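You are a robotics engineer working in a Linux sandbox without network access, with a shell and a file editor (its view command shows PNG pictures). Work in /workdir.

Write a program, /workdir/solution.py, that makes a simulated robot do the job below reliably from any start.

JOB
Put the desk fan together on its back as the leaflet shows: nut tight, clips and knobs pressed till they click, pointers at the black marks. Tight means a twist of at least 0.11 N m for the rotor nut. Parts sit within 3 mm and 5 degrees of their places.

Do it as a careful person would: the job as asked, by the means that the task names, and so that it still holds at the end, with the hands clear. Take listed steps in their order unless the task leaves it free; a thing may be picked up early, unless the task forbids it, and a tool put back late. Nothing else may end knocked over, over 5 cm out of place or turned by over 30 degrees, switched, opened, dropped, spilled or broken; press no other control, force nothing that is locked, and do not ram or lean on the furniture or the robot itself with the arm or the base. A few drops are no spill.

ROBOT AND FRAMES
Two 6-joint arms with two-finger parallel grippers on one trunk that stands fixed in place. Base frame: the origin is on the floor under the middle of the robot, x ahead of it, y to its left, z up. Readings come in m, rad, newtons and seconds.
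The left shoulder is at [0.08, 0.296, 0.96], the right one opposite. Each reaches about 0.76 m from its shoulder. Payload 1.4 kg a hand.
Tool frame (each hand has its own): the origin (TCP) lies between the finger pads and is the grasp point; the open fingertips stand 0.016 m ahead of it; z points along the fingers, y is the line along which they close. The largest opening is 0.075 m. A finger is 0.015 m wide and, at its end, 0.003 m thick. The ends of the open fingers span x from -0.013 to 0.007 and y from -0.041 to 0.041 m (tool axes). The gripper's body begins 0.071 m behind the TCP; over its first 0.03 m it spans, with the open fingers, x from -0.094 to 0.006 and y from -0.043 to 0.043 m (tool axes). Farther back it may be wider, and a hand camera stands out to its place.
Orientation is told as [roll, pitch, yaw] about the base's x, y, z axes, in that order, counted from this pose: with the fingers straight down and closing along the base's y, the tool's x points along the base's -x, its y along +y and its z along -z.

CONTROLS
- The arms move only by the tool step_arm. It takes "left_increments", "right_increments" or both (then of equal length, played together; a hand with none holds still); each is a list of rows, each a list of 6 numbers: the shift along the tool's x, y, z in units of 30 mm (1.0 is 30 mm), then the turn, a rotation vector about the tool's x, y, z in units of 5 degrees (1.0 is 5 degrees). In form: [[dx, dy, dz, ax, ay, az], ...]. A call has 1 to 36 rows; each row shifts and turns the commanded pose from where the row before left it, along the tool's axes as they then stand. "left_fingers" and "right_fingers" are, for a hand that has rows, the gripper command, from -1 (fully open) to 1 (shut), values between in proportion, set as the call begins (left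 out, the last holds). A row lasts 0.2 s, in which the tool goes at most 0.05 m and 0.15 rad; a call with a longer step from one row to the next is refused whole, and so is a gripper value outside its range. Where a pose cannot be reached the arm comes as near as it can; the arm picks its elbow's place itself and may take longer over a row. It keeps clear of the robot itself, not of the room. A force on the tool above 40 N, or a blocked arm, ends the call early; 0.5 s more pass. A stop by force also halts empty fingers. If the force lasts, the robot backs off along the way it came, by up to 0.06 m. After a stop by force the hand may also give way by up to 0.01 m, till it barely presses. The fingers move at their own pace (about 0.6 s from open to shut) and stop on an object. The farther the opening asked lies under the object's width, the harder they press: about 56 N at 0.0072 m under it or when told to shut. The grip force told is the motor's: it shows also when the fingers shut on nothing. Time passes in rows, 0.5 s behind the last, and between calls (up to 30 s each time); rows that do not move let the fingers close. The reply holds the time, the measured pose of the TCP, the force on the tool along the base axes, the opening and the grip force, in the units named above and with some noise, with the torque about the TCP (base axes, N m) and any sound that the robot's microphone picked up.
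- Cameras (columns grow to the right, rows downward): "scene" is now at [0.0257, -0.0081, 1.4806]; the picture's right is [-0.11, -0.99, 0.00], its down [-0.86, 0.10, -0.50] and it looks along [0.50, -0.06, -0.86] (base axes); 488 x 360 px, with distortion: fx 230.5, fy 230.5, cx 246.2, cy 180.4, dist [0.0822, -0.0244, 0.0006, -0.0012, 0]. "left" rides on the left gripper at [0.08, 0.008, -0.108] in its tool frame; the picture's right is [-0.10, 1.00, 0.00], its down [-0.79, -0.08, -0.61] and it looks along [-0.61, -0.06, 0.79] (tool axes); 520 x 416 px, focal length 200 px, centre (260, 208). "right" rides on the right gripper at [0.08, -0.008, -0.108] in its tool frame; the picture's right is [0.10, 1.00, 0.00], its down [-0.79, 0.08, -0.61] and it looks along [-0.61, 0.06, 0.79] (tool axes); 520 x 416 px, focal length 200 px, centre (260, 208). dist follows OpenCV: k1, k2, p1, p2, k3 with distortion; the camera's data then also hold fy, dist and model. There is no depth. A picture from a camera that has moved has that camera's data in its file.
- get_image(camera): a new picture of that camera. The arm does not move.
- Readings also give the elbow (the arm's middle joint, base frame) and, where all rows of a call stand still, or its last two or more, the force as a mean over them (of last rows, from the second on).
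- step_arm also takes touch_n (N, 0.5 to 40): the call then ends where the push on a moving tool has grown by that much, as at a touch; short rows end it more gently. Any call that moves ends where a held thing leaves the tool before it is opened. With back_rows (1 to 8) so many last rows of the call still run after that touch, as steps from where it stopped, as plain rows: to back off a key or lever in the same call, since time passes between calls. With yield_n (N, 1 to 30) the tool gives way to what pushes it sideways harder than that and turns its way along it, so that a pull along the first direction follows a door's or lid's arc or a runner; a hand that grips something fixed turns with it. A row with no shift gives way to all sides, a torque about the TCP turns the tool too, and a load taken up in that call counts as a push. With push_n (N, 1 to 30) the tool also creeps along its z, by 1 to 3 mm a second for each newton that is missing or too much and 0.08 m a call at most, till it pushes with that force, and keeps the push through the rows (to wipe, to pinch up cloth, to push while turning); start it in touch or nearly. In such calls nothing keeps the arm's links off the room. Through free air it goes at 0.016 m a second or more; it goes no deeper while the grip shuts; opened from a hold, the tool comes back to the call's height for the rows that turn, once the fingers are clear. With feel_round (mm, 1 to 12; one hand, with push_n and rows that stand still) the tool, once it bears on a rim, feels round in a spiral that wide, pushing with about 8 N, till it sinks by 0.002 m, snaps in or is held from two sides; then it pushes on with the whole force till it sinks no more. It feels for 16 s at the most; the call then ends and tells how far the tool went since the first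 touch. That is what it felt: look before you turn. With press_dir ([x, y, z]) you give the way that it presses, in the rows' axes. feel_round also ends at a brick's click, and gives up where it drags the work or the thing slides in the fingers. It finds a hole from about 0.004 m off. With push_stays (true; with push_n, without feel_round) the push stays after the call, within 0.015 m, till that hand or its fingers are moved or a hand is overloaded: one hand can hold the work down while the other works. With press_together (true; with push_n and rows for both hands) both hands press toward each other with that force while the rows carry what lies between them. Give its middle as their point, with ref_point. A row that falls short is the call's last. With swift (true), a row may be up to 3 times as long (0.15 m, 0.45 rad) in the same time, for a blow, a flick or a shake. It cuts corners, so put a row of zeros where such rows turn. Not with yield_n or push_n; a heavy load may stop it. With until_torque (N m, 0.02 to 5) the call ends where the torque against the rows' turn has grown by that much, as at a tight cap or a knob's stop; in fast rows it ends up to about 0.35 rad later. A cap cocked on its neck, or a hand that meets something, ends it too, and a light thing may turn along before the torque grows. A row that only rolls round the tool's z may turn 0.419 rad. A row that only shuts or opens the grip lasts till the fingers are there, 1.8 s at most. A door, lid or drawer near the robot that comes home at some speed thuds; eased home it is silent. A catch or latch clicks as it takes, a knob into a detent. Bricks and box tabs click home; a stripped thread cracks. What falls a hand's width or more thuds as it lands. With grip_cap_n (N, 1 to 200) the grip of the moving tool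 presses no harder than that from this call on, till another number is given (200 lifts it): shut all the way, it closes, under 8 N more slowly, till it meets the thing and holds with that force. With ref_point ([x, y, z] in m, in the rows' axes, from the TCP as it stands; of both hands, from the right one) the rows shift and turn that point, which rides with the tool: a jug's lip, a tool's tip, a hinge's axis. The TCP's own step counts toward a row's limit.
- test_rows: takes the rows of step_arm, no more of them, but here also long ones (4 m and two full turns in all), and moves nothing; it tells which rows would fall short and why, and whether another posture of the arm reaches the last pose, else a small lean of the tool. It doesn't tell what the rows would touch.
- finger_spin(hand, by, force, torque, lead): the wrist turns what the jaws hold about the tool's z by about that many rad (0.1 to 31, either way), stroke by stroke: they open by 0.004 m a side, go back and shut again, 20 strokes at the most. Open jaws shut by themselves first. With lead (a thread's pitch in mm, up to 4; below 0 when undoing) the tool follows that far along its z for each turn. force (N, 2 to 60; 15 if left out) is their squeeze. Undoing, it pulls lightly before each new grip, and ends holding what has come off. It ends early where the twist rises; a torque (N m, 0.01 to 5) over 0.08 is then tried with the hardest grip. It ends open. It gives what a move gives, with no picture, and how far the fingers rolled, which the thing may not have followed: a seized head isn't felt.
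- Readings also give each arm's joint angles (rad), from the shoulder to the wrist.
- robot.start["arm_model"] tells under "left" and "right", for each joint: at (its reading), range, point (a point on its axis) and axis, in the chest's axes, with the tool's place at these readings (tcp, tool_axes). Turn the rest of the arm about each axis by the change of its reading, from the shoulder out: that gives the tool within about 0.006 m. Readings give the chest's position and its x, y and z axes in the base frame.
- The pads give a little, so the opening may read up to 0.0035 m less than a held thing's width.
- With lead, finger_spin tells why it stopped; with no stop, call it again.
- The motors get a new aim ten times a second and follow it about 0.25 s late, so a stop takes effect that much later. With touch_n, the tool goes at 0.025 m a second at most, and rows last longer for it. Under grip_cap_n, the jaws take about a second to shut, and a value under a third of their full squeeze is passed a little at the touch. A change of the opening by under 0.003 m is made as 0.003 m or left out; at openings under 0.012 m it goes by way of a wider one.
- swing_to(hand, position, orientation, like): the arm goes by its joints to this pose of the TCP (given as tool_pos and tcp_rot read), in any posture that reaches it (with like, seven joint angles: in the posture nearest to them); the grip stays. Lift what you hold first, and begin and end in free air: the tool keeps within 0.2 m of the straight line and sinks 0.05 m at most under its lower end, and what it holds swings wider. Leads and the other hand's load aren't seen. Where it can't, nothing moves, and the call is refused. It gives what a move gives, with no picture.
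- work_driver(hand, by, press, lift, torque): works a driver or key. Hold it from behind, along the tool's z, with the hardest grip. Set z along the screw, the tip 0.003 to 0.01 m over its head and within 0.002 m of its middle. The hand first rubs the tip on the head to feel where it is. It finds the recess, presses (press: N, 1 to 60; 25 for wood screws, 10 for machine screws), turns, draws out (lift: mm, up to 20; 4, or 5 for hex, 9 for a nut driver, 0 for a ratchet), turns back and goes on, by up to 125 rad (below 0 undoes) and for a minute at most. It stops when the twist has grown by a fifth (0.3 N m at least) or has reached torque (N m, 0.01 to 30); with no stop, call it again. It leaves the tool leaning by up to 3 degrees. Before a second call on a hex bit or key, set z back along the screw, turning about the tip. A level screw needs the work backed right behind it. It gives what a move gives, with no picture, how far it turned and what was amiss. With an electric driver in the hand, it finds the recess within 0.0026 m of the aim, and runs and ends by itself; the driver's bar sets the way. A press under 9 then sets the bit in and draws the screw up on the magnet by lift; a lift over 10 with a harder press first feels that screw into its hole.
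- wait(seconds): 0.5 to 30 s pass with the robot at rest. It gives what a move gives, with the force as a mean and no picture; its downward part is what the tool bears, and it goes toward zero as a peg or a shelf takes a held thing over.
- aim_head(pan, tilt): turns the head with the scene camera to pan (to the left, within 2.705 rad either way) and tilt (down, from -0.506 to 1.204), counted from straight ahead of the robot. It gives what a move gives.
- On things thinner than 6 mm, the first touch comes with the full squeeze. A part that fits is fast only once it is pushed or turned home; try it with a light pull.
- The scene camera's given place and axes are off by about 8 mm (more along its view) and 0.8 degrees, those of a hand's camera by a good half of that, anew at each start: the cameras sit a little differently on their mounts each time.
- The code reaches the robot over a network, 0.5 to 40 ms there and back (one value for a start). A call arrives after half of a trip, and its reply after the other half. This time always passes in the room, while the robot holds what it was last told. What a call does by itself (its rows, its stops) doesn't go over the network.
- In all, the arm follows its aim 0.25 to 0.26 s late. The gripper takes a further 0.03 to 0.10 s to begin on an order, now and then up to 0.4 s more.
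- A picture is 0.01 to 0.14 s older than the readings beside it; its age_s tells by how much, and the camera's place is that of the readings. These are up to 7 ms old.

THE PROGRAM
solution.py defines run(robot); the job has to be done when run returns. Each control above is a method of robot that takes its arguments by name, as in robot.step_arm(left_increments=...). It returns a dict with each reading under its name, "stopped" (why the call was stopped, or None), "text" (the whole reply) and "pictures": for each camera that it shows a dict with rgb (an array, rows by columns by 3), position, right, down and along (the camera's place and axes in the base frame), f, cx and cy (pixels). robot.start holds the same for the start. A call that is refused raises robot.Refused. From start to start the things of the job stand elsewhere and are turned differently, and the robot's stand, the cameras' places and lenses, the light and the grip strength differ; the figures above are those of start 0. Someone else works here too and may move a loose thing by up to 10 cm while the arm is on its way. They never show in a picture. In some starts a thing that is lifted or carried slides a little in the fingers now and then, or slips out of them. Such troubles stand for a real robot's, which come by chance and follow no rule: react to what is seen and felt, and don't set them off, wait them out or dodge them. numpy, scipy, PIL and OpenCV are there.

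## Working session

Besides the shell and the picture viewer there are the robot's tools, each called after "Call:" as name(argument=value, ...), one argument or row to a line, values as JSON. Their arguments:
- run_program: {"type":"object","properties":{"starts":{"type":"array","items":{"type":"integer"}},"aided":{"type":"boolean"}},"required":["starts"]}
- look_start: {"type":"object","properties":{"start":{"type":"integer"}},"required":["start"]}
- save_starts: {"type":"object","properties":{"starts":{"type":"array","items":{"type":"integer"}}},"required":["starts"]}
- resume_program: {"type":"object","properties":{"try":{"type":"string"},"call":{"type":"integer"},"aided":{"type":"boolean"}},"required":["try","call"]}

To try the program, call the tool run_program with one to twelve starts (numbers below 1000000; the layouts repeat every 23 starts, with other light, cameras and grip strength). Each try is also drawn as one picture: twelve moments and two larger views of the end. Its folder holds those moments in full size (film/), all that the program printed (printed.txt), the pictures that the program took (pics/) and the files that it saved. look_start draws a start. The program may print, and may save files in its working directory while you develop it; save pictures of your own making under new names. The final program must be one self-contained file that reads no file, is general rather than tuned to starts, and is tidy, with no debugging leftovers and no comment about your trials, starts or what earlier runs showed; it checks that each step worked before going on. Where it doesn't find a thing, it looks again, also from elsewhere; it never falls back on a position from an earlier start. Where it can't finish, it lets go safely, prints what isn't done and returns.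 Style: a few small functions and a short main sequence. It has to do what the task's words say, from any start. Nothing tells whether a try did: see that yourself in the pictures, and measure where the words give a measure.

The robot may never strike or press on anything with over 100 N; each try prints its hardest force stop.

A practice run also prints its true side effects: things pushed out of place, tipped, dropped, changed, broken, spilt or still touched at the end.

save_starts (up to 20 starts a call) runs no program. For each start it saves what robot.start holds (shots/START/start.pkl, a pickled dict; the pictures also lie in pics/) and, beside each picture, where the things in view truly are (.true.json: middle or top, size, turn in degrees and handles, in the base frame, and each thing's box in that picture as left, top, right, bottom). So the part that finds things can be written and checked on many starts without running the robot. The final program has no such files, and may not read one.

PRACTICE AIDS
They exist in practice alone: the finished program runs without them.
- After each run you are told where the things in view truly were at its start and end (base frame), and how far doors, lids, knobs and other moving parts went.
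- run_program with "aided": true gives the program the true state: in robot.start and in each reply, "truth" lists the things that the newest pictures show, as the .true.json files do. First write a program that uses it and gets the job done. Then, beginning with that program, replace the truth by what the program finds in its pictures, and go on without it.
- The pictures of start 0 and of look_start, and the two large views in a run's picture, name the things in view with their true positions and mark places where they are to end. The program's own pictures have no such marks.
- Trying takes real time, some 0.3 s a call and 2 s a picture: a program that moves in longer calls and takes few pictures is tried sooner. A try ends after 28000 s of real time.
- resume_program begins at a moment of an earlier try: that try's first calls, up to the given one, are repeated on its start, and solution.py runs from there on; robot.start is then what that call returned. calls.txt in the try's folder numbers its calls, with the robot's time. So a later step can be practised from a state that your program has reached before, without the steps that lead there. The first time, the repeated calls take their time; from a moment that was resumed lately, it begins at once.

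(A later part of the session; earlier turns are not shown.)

View /workdir/v/grid.png

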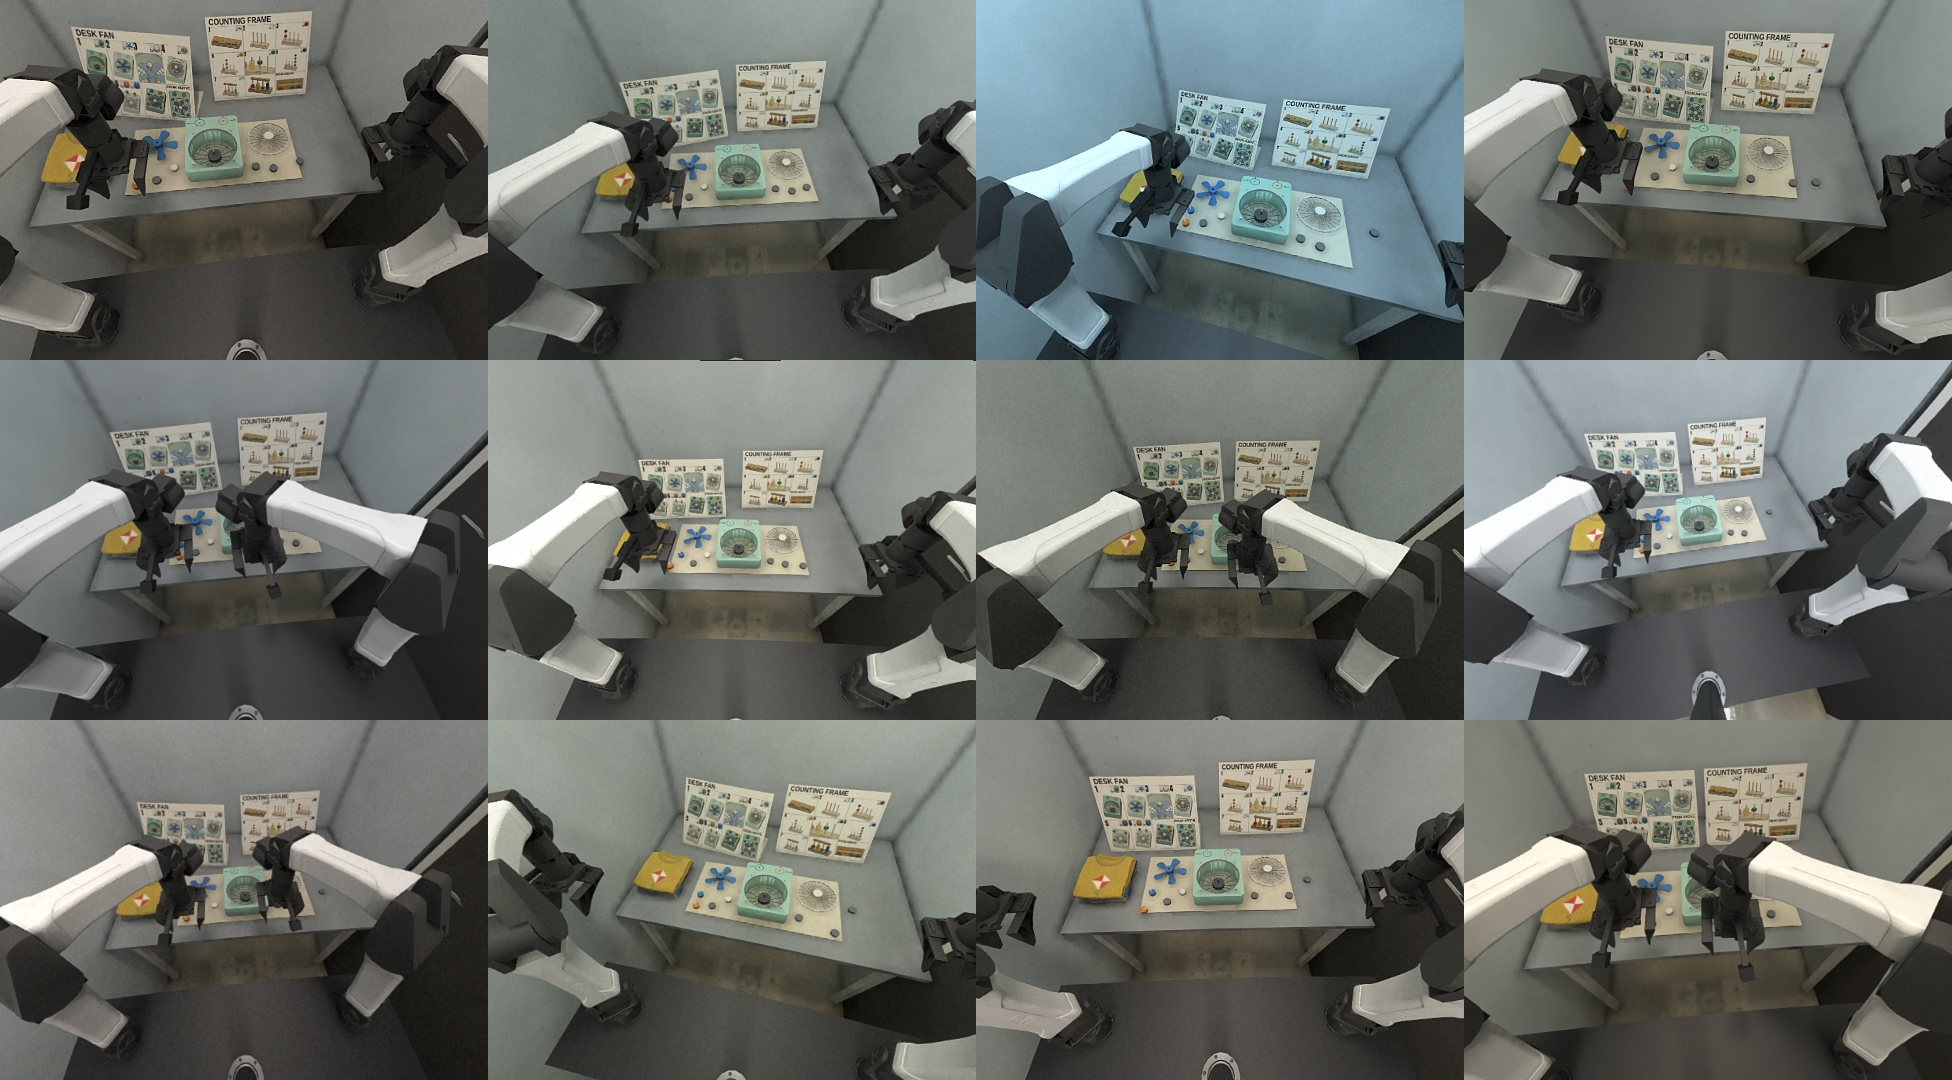

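View /workdir/v/s0.png

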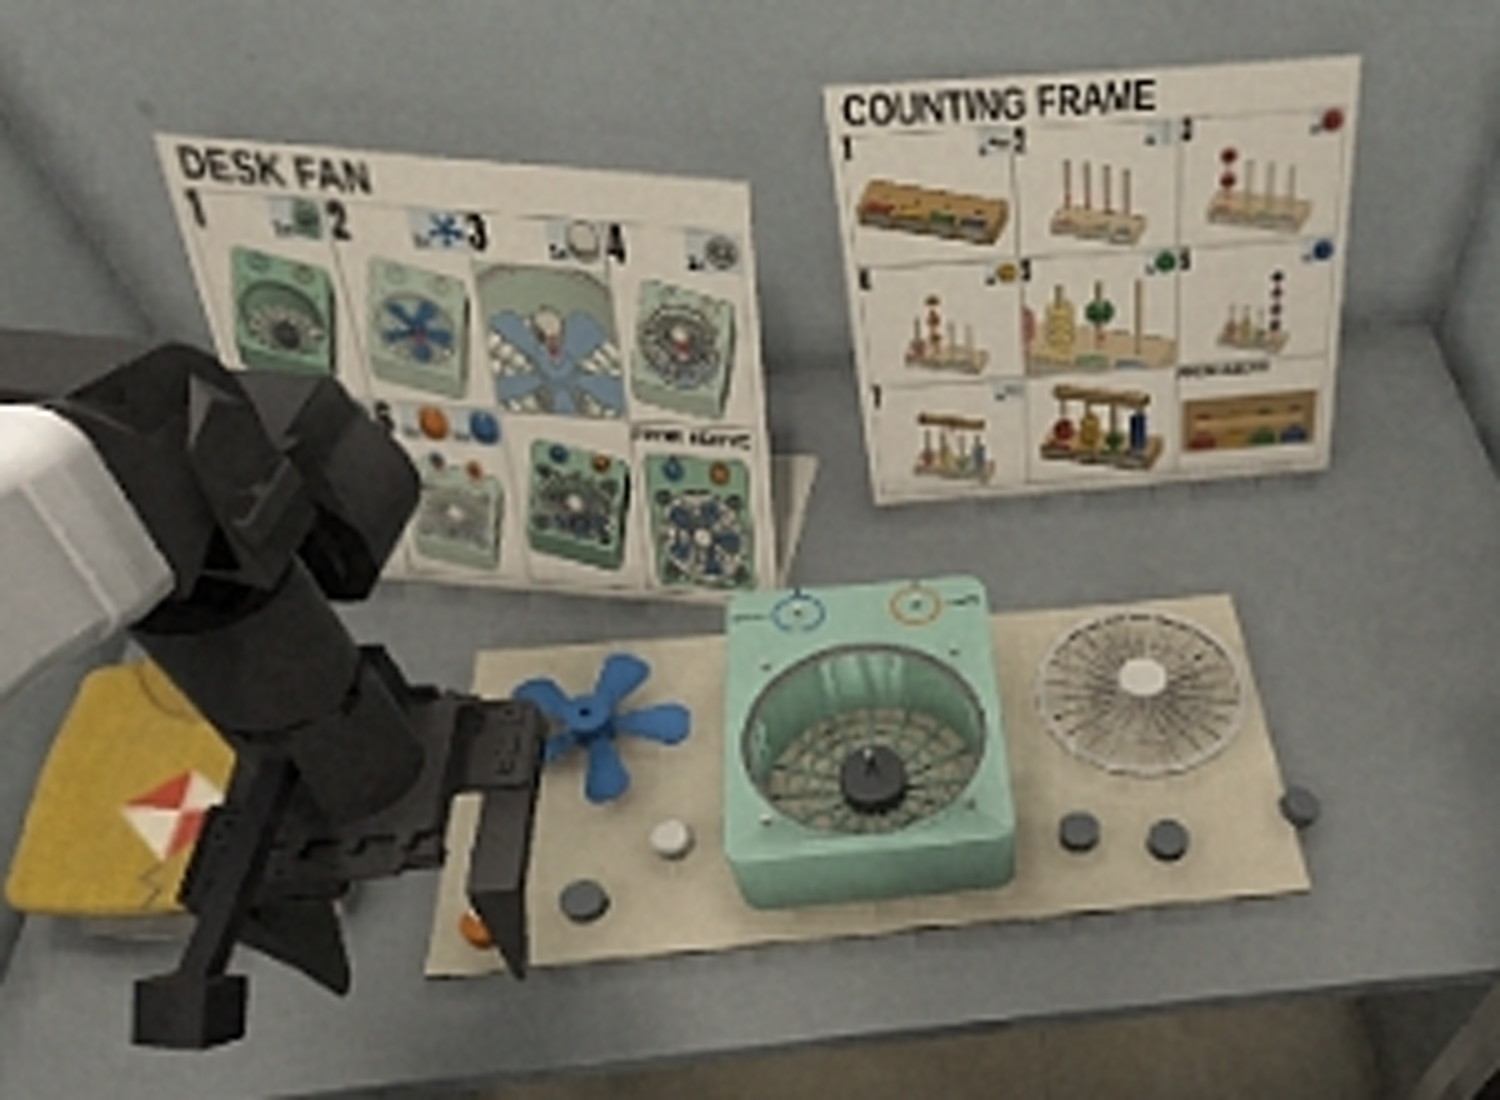

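```bash
cd /workdir; mkdir -p dev; cat > dev/base.py <<'E'
import numpy as np, cv2, pickle, time
from scipy.spatial.transform import Rotation as Rot
from scipy.optimize import least_squares
DOWN = np.diag([-1.0, 1.0, -1.0])
def rpy2R(rpy): return Rot.from_euler('xyz', rpy).as_matrix() @ DOWN
def R2rpy(R): return Rot.from_matrix(R @ DOWN).as_euler('xyz')
def att(yaw, tilt, spin=0.0):
    "tool leaning forward by tilt along heading yaw, then turned about own axis (deg)"
    return Rot.from_euler('ZYZ', [yaw, -tilt, spin], degrees=True).as_matrix() @ DOWN
class Kin:
    def __init__(s, start, hand):
        m = start['arm_model'][hand]
        s.at=np.array(m['at']); s.rng=np.array(m['range']); s.pt=np.array(m['point']); s.ax=np.array(m['axis'])
        s.tcp=np.array(m['tcp']); s.R=np.array(m['tool_axes']).T
        u,_,v=np.linalg.svd(s.R); s.R=u@v
        s.c=np.array(start['chest position']); s.idx=[0,1,3,4,5,6]
    def fk(s,q):
        p=s.tcp.copy(); R=s.R.copy()
        for i in s.idx[::-1]:
            r=Rot.from_rotvec(s.ax[i]/np.linalg.norm(s.ax[i])*(q[i]-s.at[i])).as_matrix()
            p=s.pt[i]+r@(p-s.pt[i]); R=r@R
        return p+s.c,R
    def ik(s,p,R,q0=None):
        q=np.array(s.at if q0 is None else q0,float)
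        def f(x):
            q[s.idx]=x; a,b=s.fk(q)
            return np.r_[a-p,0.2*Rot.from_matrix(b@R.T).as_rotvec()]
        lo,hi=s.rng[s.idx].T
        r=least_squares(f,np.clip(q[s.idx],lo+1e-3,hi-1e-3),bounds=(lo,hi))
        q[s.idx]=r.x
        return q,np.linalg.norm(r.fun)
E
cat > /tmp/k.py <<'E'
import sys; sys.path.insert(0,'/workdir/dev')
from base import *
st=pickle.load(open('/workdir/shots/0/start.pkl','rb'))
k=Kin(st,'left')
print(k.fk(np.array(st['left_joint angles'])), rpy2R(st['left_tcp_rot']))
for z in [0.756,0.80,0.84,0.88]:
  out=[]
  for tilt in [0,10,20,25,30,35,40,45]:
    r=0.4;q=None
    while True:
        q2,e=k.ik(np.array([0.06+r,0.3,z]),att(0,tilt),q)
        if e>2e-4: break
        q=q2;r+=0.005
    out.append(round(r-0.005,3))
  print(z,out,q.round(2))
E
python3 /tmp/k.py
```

```text
(array([0.31309188, 0.23898011, 0.99199382]), array([[-0.99999106,  0.00204532,  0.00370071],
       [ 0.00200933,  0.9999509 , -0.00970408],
       [-0.00372038, -0.00969656, -0.99994607]])) [[-0.9999935   0.0020299   0.00297984]
 [ 0.00199999  0.99994794 -0.01000581]
 [-0.003      -0.00999979 -0.9999455 ]]
0.756 [0.49, 0.53, 0.575, 0.595, 0.615, 0.635, 0.655, 0.675] [-0.    1.56  0.    0.28  0.52  1.57 -0.  ]
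0.8 [0.485, 0.525, 0.57, 0.59, 0.61, 0.63, 0.65, 0.67] [-0.    1.38  0.    0.47  0.51  1.57 -0.  ]
0.84 [0.475, 0.515, 0.56, 0.585, 0.605, 0.625, 0.645, 0.665] [-0.    1.3   0.    0.48  0.58  1.57 -0.  ]
0.88 [0.46, 0.505, 0.55, 0.57, 0.595, 0.615, 0.64, 0.66] [-0.    1.28  0.    0.35  0.73  1.57 -0.  ]
```

```bash
cd /workdir; cat >> dev/base.py <<'E'
def camR(pic): return np.array([pic['right'],pic['down'],pic['along']],float).T
def camK(pic): return np.array([[pic['f'],0,pic['cx']],[0,pic.get('fy',pic['f']),pic['cy']],[0,0,1.0]])
def rays(pic,uv):
    uv=np.array(uv,float).reshape(-1,1,2)
    n=cv2.undistortPoints(uv,camK(pic),np.array(pic.get('dist',np.zeros(5)),float)).reshape(-1,2)
    return np.c_[n,np.ones(len(n))]@camR(pic).T
def onplane(pic,uv,z):
    d=rays(pic,uv); p=np.array(pic['position'])
    return p+d*((z-p[2])/d[:,2:3])
class Arm:
    def __init__(s,robot,hand):
        s.robot=robot; s.hand=hand; s.kin=Kin(robot.start,hand); s.read(robot.start); s.cp,s.cR=s.p.copy(),s.R.copy()
    def read(s,r):
        h=s.hand; s.r=r
        s.p=np.array(r[h+'_tool_pos']); s.R=rpy2R(r[h+'_tcp_rot']); s.q=np.array(r[h+'_joint angles']); s.f=np.array(r[h+'_force']); s.gap=r[h+'_finger_gap']
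    def rows(s,p0,R0,p,R,step=0.03,turn=0.1):
        rv=Rot.from_matrix(R0.T@R).as_rotvec()
        n=int(max(1,np.ceil(np.linalg.norm(p-p0)/step),np.ceil(np.linalg.norm(rv)/turn)))
        out=[]
        for i in range(n):
            Ri=R0@Rot.from_rotvec(rv*i/n).as_matrix()
            out.append([*(Ri.T@(p-p0)/n/0.03),*(np.degrees(rv)/n/5)])
        return [[float(x) for x in r] for r in out]
    def step(s,rows,fingers=None,**kw):
        a={s.hand+'_increments':rows}
        if fingers is not None: a[s.hand+'_fingers']=fingers
        r=s.robot.step_arm(**a,**kw); s.read(r); return r
    def go(s,p,R,fingers=None,step=0.03,**kw):
        p=np.array(p,float)
        r=s.step(s.rows(s.p,s.R,p,R,step),fingers,**kw)
        print(s.hand,'go',p.round(4),'err',((s.p-p)*1000).round(1),np.degrees(Rot.from_matrix(s.R@R.T).as_rotvec()).round(1),'f',s.f,r['stopped'],list(r.get('pictures',{})))
        return r
E
cat > /tmp/k.py <<'E'
import sys; sys.path.insert(0,'/workdir/dev')
from base import *
st=pickle.load(open('/workdir/shots/0/start.pkl','rb'))
pic=st['pictures']['scene']
print(onplane(pic,[(195,120),(115,116),(40+875/5,101),(40+1330/5,94),(30,225),(382,190),(130,68),(330,65)],0.74))
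print(rays(pic,[(71,27),(190,37)]))
E
python3 /tmp/k.py
```

```text
[[ 0.77874815  0.13025599  0.74      ]
 [ 0.83357254  0.46667771  0.74      ]
 [ 0.88739039  0.03860984  0.74      ]
 [ 0.88487011 -0.38572323  0.74      ]
 [ 0.36713229  0.64618383  0.74      ]
 [ 0.3601571  -0.53082434  0.74      ]
 [ 1.15760171  0.44307175  0.74      ]
 [ 1.07664408 -0.55358582  0.74      ]]
[[ 1.12156838  0.59711223 -0.54796796]
 [ 1.0446066   0.120027   -0.56137851]]
```

```bash
cd /workdir; cat > dev/e1.py <<'E'
def shot(robot,cam,name):
    r=robot.get_image(camera=cam); pic=r['pictures'][cam]
    pickle.dump(r,open(name+'.pkl','wb'))
    cv2.imwrite(name+'.png',pic['rgb'][:,:,::-1]); return pic
def run(robot):
    L=Arm(robot,'left'); Rr=Arm(robot,'right')
    r=L.go([0.5,0.3,1.0],att(0,25)); print(r['text']); print(r.keys())
    for i in range(3):
        L.step([[0]*6]*2); print('zero',L.p,L.f)
    for i in range(3):
        L.step([[0,0,0.1,0,0,0]]); print('3mm z',L.p,L.f)
    L.go([0.70,0.3,0.99],att(0,60)); shot(robot,'left','lf0')
    L.go([0.77,0.36,0.98],att(5,65)); shot(robot,'left','lf1')
    L.go([0.76,0.22,0.98],att(-8,65)); shot(robot,'left','lf2')
    L.go([0.76,0.22,0.92],att(-8,65)); shot(robot,'left','lf3')
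    L.go([0.77,0.36,0.92],att(5,65)); shot(robot,'left','lf4')
    L.go([0.66,0.26,0.86],att(-4,35)); shot(robot,'left','rotor0')
    L.go([0.65,0.26,0.82],att(-4,32)); shot(robot,'left','rotor1')
    L.go([0.55,0.29,0.82],att(-4,15)); shot(robot,'left','knobs0')
    L.go([0.535,0.325,0.79],att(3,10)); shot(robot,'left','knobs1')
    L.go([0.55,0.2,0.9],att(-10,20))
    L.go([0.535,0.2,0.79],att(-12,10)); shot(robot,'left','nut')
    L.go([0.55,0.2,0.95],att(-10,20))
    L.go([0.62,0.05,0.95],att(-24,45)); shot(robot,'left','case0')
    L.go([0.70,0.05,0.90],att(-21,52)); shot(robot,'left','case1')
    L.go([0.58,0.05,0.89],att(-25,25)); shot(robot,'left','case2')
    L.go([0.4,0.3,1.0],att(0,0))
    Rr.go([0.55,-0.25,0.95],att(5,20))
    Rr.go([0.67,-0.17,0.86],att(12,38)); shot(robot,'right','grille0')
    Rr.go([0.65,-0.17,0.81],att(12,32)); shot(robot,'right','grille1')
    Rr.go([0.50,-0.165,0.79],att(17,0)); shot(robot,'right','clip')
    Rr.go([0.4,-0.4,1.0],att(0,0))
    r=robot.aim_head(pan=0.1,tilt=0.85); print(r['text'],list(r['pictures']))
    print(robot.test_rows(left_increments=[[-10,0,5,0,0,0]]))
E
cat dev/base.py dev/e1.py > solution.py
```

```text
(no output)
```

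Call:
run_program(
  starts=[0],
)

```text
start 0: the program ran to its end; ended at 43 s after 46 calls; force stops 0; side effects: none; picture: runs/003_start0/film.png
truly, at the start (base frame, m): fan rotor middle [0.649, 0.261, 0.76], turned -90.0 degrees; front grille middle [0.645, -0.17, 0.758], turned -90.0 degrees; rotor nut middle [0.535, 0.2, 0.755], turned 180.0 degrees; grille clip middle [0.51, -0.1, 0.754], turned 180.0 degrees; grille clip middle [0.495, -0.165, 0.754], turned 180.0 degrees; grille clip middle [0.515, -0.271, 0.752], turned 2.0 degrees; grille clip middle [0.49, 0.26, 0.754], turned 180.0 degrees; speed knob middle [0.535, 0.325, 0.756], turned -55.0 degrees; timer knob middle [0.475, 0.325, 0.756], turned -55.0 degrees; room door lever middle [0.338, -0.634, 1.021], turned to -0.0 degrees (shut 0.0, open 40.0); desk fan case middle [0.595, 0.05, 0.786], turned -90.0 degrees; drying board middle [0.595, 0.05, 0.744], turned -90.0 degrees; yellow t-shirt middle [0.593, 0.51, 0.792], its own corners (two of the hem, then the upper outer ends) [[0.704, 0.535, 0.795], [0.701, 0.46, 0.789], [0.621, 0.443, 0.791], [0.624, 0.573, 0.792]], the middle of its top edge [0.705, 0.512, 0.791], 27% lying open
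truly, at the end (base frame, m): fan rotor middle [0.649, 0.261, 0.76], turned -90.0 degrees; front grille middle [0.645, -0.17, 0.758], turned -90.0 degrees; rotor nut middle [0.535, 0.2, 0.755], turned 180.0 degrees; grille clip middle [0.51, -0.1, 0.754], turned 180.0 degrees; grille clip middle [0.495, -0.165, 0.754], turned 180.0 degrees; grille clip middle [0.515, -0.271, 0.752], turned 2.0 degrees; grille clip middle [0.49, 0.26, 0.754], turned 180.0 degrees; speed knob middle [0.535, 0.325, 0.756], turned -55.0 degrees; timer knob middle [0.475, 0.325, 0.756], turned -55.0 degrees; yellow t-shirt middle [0.593, 0.51, 0.792], its own corners (two of the hem, then the upper outer ends) [[0.704, 0.535, 0.795], [0.701, 0.46, 0.789], [0.621, 0.443, 0.791], [0.624, 0.573, 0.792]], the middle of its top edge [0.705, 0.512, 0.791], 27% lying open; folded t-shirt middle [0.613, 0.502, 0.771], turned -89.0 degrees; folded t-shirt middle [0.611, 0.505, 0.75], turned -91.0 degrees; desk fan case middle [0.595, 0.05, 0.786], turned -90.0 degrees; drying board middle [0.595, 0.05, 0.744], turned -90.0 degrees
truly, parts that move: room door lever turns from 0 (shut) to 40 (open) degrees: -0 at the start, -0 to -0 on the way, -0 at the end
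 None []
left go [0.65 0.26 0.82] err [-4.2  1.3 -8.1] [-0.3  1.3  0.3] f [ 7.2  0.  -0.1] None []
left go [0.55 0.29 0.82] err [ 2.2 -3.8 -2.7] [ 0.4 -0.4 -0.2] f [-1.4 -0.3 -0.7] None []
left go [0.535 0.325 0.79 ] err [ 1.6  0.8 13. ] [ 0.1 -1.1 -0.7] f [-9.3 -0.6  0.8] None []
left go [0.55 0.2  0.9 ] err [ -3.   -1.1 -16.7] [-0.5  1.8  0.3] f [-4.9  1.6 -3.3] None []
left go [0.535 0.2   0.79 ] err [ 7.8  0.7 17.9] [-0.4 -1.8  0.8] f [-9.3  2.7  0.7] None []
left go [0.55 0.2  0.95] err [ -1.2   0.4 -16.9] [ 0.5  1.9 -0.8] f [-5.7  2.1 -2.9] None []
left go [0.62 0.05 0.95] err [ 2.6  1.7 22.9] [-0.7 -2.2  0.6] f [ 4.1 -1.8  3.2] None []
left go [0.7  0.05 0.9 ] err [-7.4 -3.6  8.4] [ 0.3 -0.4 -0.6] f [-6.1  1.9  0.2] None []
left go [0.58 0.05 0.89] err [ 37.2   5.7 -22.4] [-2.5 -6.6  1.4] f [-2.8  1.9 -2. ] None []
left go [0.4 0.3 1. ] err [ 3.2 -5.8  1.4] [-1.  -2.8 -0.1] f [ 6.9 -1.3  2.2] None []
right go [ 0.55 -0.25  0.95] err [1.3 0.1 4.4] [ 0.2 -0.4  0.2] f [-9.3 -1.3 -3.8] None []
right go [ 0.67 -0.17  0.86] err [-3.  -2.  -2.9] [-0.   0.5 -0.5] f [-11.9  -3.   -0.8] None []
right go [ 0.65 -0.17  0.81] err [4.7 0.7 9.4] [ 0.4 -1.4  0. ] f [1.2 0.1 0.5] None []
right go [ 0.5   -0.165  0.79 ] err [ -3.9  -2.  -14.1] [-0.6  1.1  0. ] f [ 4.6  0.6 -0.6] None []
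right go [ 0.4 -0.4  1. ] err [ 5.9 -1.  -6.9] [-0.7 -0.2  0.3] f [-1.7  1.2 -3.6] None []
t: 43.2
left_tool_pos: [0.3992, 0.2944, 0.999]
left_tcp_rot: [-0.017, -0.031, -0.002]
left_force: [2.4, 0.0, 1.2]
left_moment: [0.0, -0.05, 0.04]
left_finger_gap: 0.075
left_grasp_force: 0.1
left_joint angles: [0.007, 0.415, 0.0, 1.241, 1.454, 1.553, 0.005]
left_elbow: [0.186, 0.2989, 1.2021]
right_tool_pos: [0.406, -0.4012, 0.9931]
right_tcp_rot: [-0.012, -0.003, 0.005]
right_force: [-0.5, 0.8, -2.5]
right_moment: [-0.1, -0.14, -0.02]
right_finger_gap: 0.075
right_grasp_force: 0.1
right_joint angles: [-0.25, 0.527, 0.0, 1.103, 1.504, 1.581, -0.253]
right_elbow: [0.208, -0.338, 1.188]
chest position: [0.0001, -0.0003, 0.9601]
chest axes: [[1.0, 0.0, 0.0], [0.0, 1.0, 0.0], [0.0, 0.0, 1.0]]
head pan, tilt: [0.098, 0.852] []
{'stopped': None, 'text': 'left hand would fall short: row 1 (row 1: joint 4 at its end (1 is at the shoulder); short by 0.249 m and 0.0 rad; no clear posture reaches the last pose from here)', 'left hand would fall short': 'row 1 (row 1: joint 4 at its end (1 is at the shoulder); short by 0.249 m and 0.0 rad; no clear posture reaches the last pose from here)', 'pictures': {}}
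```

```bash
cd /workdir; ls runs/003_start0 runs/003_start0/pics; head -40 runs/003_start0/printed.txt; head -20 runs/003_start0/calls.txt | cut -c1-200
```

```text
runs/003_start0:
calls.txt
case0.pkl
case0.png
case1.pkl
case1.png
case2.pkl
case2.png
clip.pkl
clip.png
film
film.png
grille0.pkl
grille0.png
grille1.pkl
grille1.png
knobs0.pkl
knobs0.png
knobs1.pkl
knobs1.png
lf0.pkl
lf0.png
lf1.pkl
lf1.png
lf2.pkl
lf2.png
lf3.pkl
lf3.png
lf4.pkl
lf4.png
nut.pkl
nut.png
pics
printed.txt
rotor0.pkl
rotor0.png
rotor1.pkl
rotor1.png
solution.py

runs/003_start0/pics:
000_left.json
000_left.png
000_right.json
000_right.png
000_scene.json
000_scene.png
010_left.json
010_left.png
012_left.json
012_left.png
015_left.json
015_left.png
017_left.json
017_left.png
019_left.json
019_left.png
021_left.json
021_left.png
024_left.json
024_left.png
026_left.json
026_left.png
028_left.json
028_left.png
032_left.json
032_left.png
035_left.json
035_left.png
037_left.json
037_left.png
040_left.json
040_left.png
045_right.json
045_right.png
047_right.json
047_right.png
049_right.json
049_right.png
left go [0.5 0.3 1. ] err [-2.4 -0.6  0.4] [-0.1  0.4  0.2] f [-6.3 -0.7 -3.6] None []
t: 2.0
left_tool_pos: [0.4976, 0.2994, 1.0004]
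left_tcp_rot: [-0.002, -0.429, 0.005]
left_force: [-6.3, -0.7, -3.6]
left_moment: [0.03, 0.01, 0.08]
left_finger_gap: 0.075
left_grasp_force: 0.1
left_joint angles: [0.002, 0.421, 0.0, 1.244, 1.045, 1.571, 0.005]
left_elbow: [0.1879, 0.2998, 1.2009]
right_tool_pos: [0.2972, -0.4004, 0.9877]
right_tcp_rot: [-0.009, 0.014, -0.002]
right_force: [0.3, 0.6, -0.9]
right_moment: [0.0, -0.01, -0.02]
right_finger_gap: 0.075
right_grasp_force: 0.0
right_joint angles: [-0.335, 0.11, 0.0, 1.681, 1.361, 1.585, -0.333]
right_elbow: [0.1062, -0.3161, 1.222]
left joints allow a turn about the tool's z of: [2.094, -2.094]
chest position: [0.0001, -0.0003, 0.9601]
chest axes: [[1.0, 0.0, 0.0], [0.0, 1.0, 0.0], [0.0, 0.0, 1.0]]
head pan, tilt: [-0.112, 1.045]
dict_keys(['stopped', 'text', 't', 'left_tool_pos', 'left_tcp_rot', 'left_force', 'left_moment', 'left_finger_gap', 'left_grasp_force', 'left_joint angles', 'left_elbow', 'right_tool_pos', 'right_tcp_rot', 'right_force', 'right_moment', 'right_finger_gap', 'right_grasp_force', 'right_joint angles', 'right_elbow', "left joints allow a turn about the tool's z of", 'chest position', 'chest axes', 'head pan, tilt', 'pictures'])
zero [0.4976 0.2996 1.0005] [-3.8 -1.  -1.4]
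zero [0.4977 0.2991 1.0005] [-1.3  1.4 -0.4]
zero [0.4978 0.2996 1.0006] [-3.6 -0.7 -1.7]
3mm z [0.4989 0.2992 0.999 ] [-0.8 -0.8  0. ]
3mm z [0.5017 0.2994 0.9993] [-0.9  0.   0.4]
3mm z [0.5029 0.2994 0.9985] [-2.5 -0.1  0.6]
left go [0.7  0.3  0.99] err [-2.9 -2.  -5.4] [-0.2  0.6 -0. ] f [-3.5 -0.5  0.3] None []
left go [0.77 0.36 0.98] err [-0.1 -6.9  1.5] [ 0.1 -0.8 -0.7] f [-3.4  0.1  1. ] None []
left go [0.76 0.22 0.98] err [ -5.    7.  -11.2] [0.2 1.6 0.8] f [ 5.4  0.3 -0.4] None []
left go [0.76 0.22 0.92] err [ 6.8  1.  15.1] [-0.2 -1.5  0.3] f [ 4.5 -0.9  1.2] None []
left go [0.77 0.36 0.92] err [-0.5 -6.6  6.8] [ 0.4 -0.7 -1.5] f [-14.2  -1.4  -0.6] None []
left go [0.66 0.26 0.86] err [  1.3   3.4 -10. ] [-0.2  0.9  0.6] f [3.1 0.5 0.9] None []
left go [0.65 0.26 0.82] err [-4.2  1.3 -8.1] [-0.3  1.3  0.3] f [ 7.2  0.  -0.1] None []
left go [0.55 0.29 0.82] err [ 2.2 -3.8 -2.7] [ 0.4 -0.4 -0.2] f [-1.4 -0.3 -0.7] None []
left go [0.535 0.325 0.79 ] err [ 1.6  0.8 13. ] [ 0.1 -1.1 -0.7] f [-9.3 -0.6  0.8] None []
left go [0.55 0.2  0.9 ] err [ -3.   -1.1 -16.7] [-0.5  1.8  0.3] f [-4.9  1.6 -3.3] None []
left go [0.535 0.2   0.79 ] err [ 7.8  0.7 17.9] [-0.4 -1.8  0.8] f [-9.3  2.7  0.7] None []
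1 2.0 s step_arm
2 2.9 s step_arm
3 3.8 s step_arm
4 4.7 s step_arm
5 5.5 s step_arm
6 6.2 s step_arm
7 6.9 s step_arm
8 8.9 s step_arm
9 8.9 s get_image
10 10.2 s step_arm
11 10.3 s get_image
12 12.0 s step_arm
13 12.1 s get_image
14 13.0 s step_arm
15 13.0 s get_image
16 14.7 s step_arm
17 14.7 s get_image
18 16.5 s step_arm
19 16.5 s get_image
20 17.4 s step_arm
```

View /workdir/runs/003_start0/film.png

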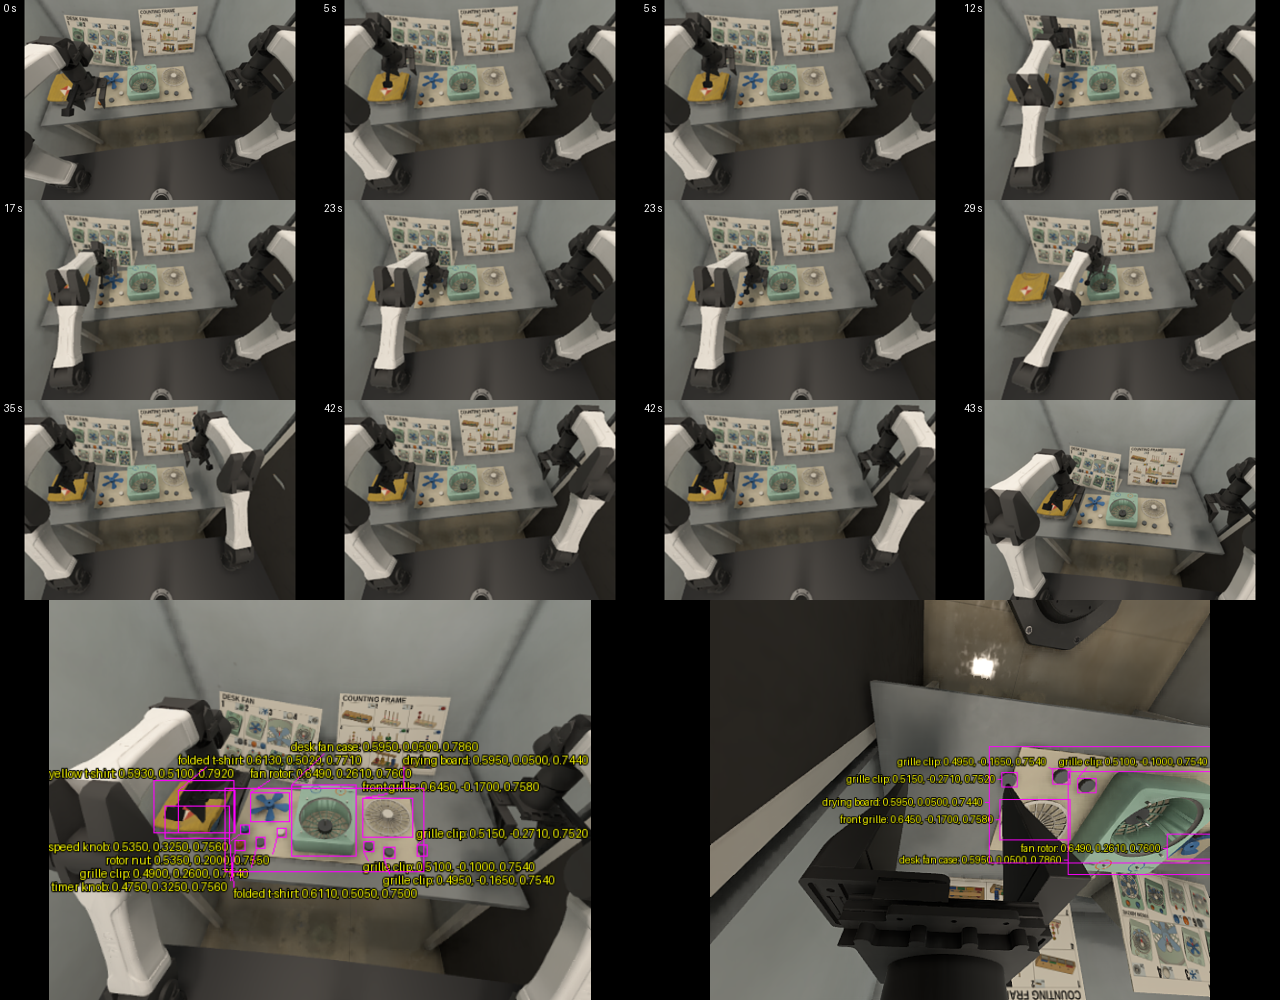

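```bash
cd /workdir; cat > dev/mont.py <<'E'
import sys,cv2,numpy as np
# usage: mont.py out cols scale crop(x0,y0,x1,y1|-) rot(0/1) files...
out,cols,sc,crop,rot=sys.argv[1],int(sys.argv[2]),float(sys.argv[3]),sys.argv[4],int(sys.argv[5])
ims=[]
for f in sys.argv[6:]:
    im=cv2.imread(f)
    if crop!='-':
        a,b,c,d=map(int,crop.split(',')); im=im[b:d,a:c]
    if rot: im=im[::-1,::-1]
    im=cv2.resize(im,None,fx=sc,fy=sc,interpolation=cv2.INTER_CUBIC)
    cv2.putText(im,f.split('/')[-1][:-4],(3,14),0,0.5,(0,255,255),1)
    ims.append(im)
H=max(i.shape[0] for i in ims);W=max(i.shape[1] for i in ims)
ims=[cv2.copyMakeBorder(i,0,H-i.shape[0],0,W-i.shape[1],0) for i in ims]
while len(ims)%cols: ims.append(np.zeros_like(ims[0]))
cv2.imwrite(out,np.vstack([np.hstack(ims[i:i+cols]) for i in range(0,len(ims),cols)]))
E
R=runs/003_start0; python3 dev/mont.py v/a.png 2 1.8 0,0,520,280 1 $R/lf0.png $R/lf1.png $R/lf2.png $R/lf3.png
```

```text
(no output)
```

View /workdir/v/a.png

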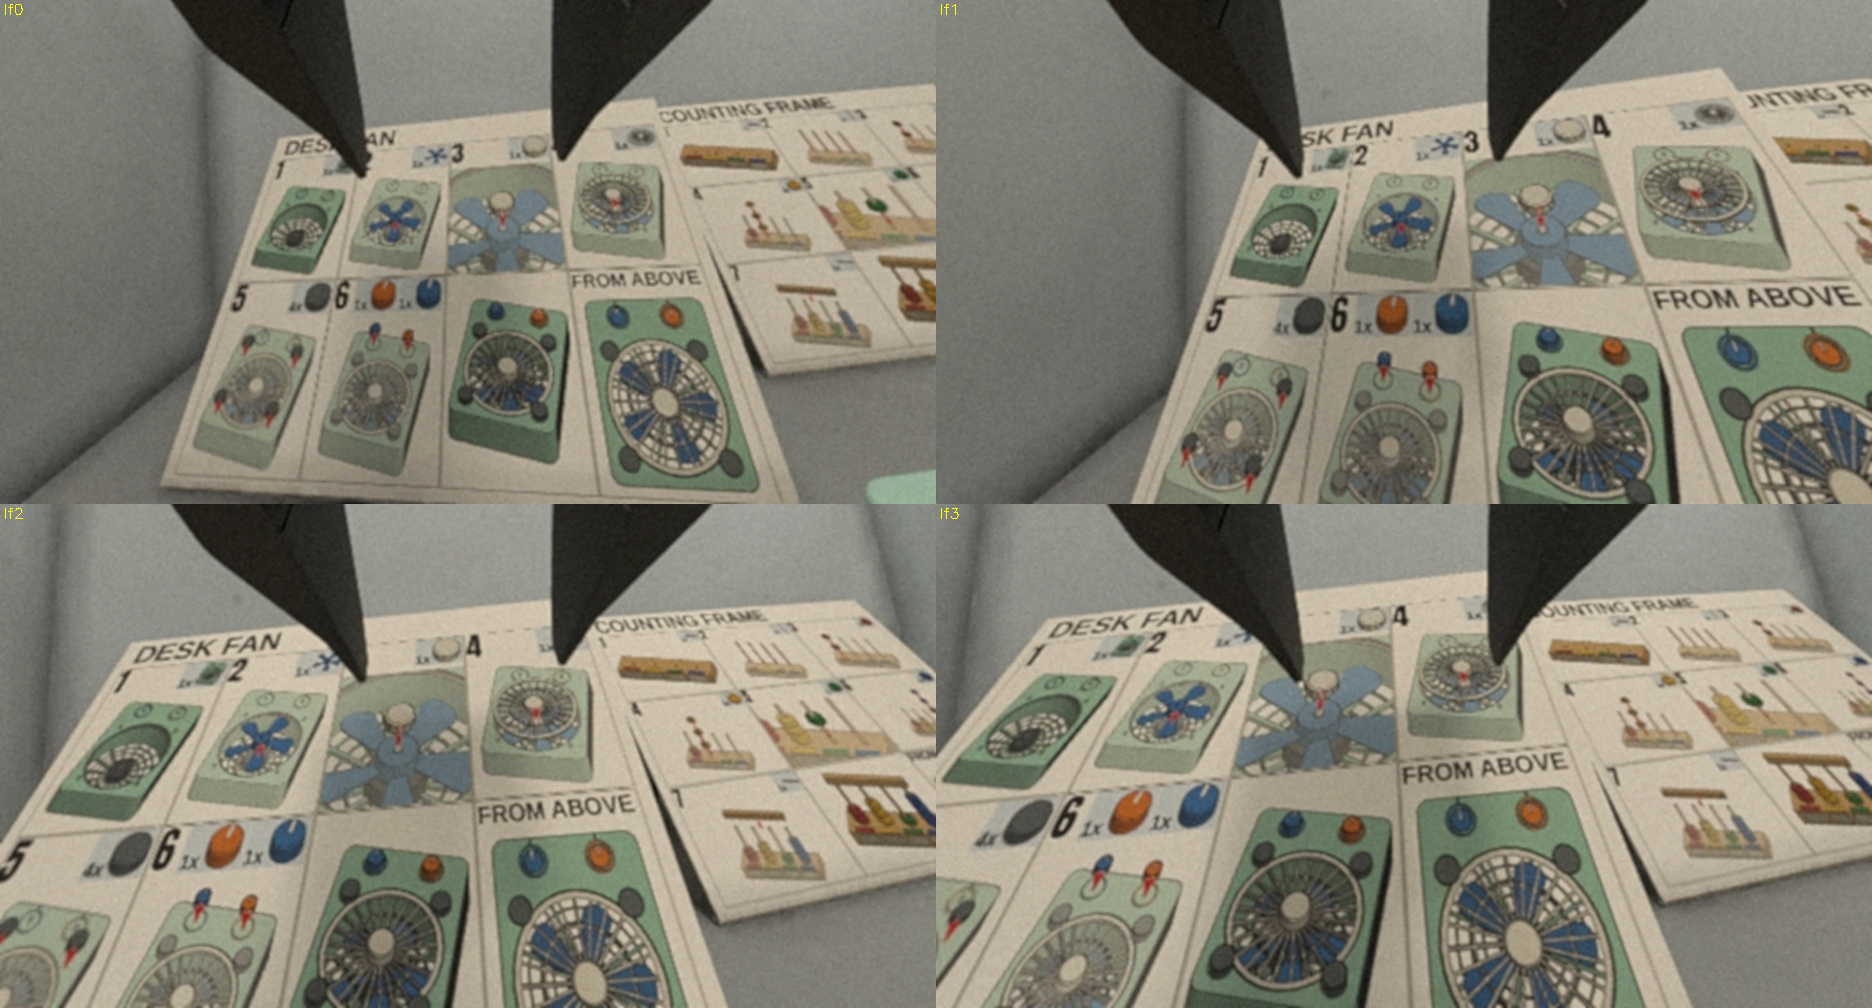

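```bash
cd /workdir; R=runs/003_start0; python3 dev/mont.py v/a.png 2 1.8 0,0,520,290 1 $R/case0.png $R/case1.png $R/case2.png $R/grille0.png; python3 dev/mont.py v/b.png 3 2.2 120,60,400,290 1 $R/rotor0.png $R/rotor1.png $R/knobs0.png $R/knobs1.png $R/nut.png $R/clip.png
```

```text
(no output)
```

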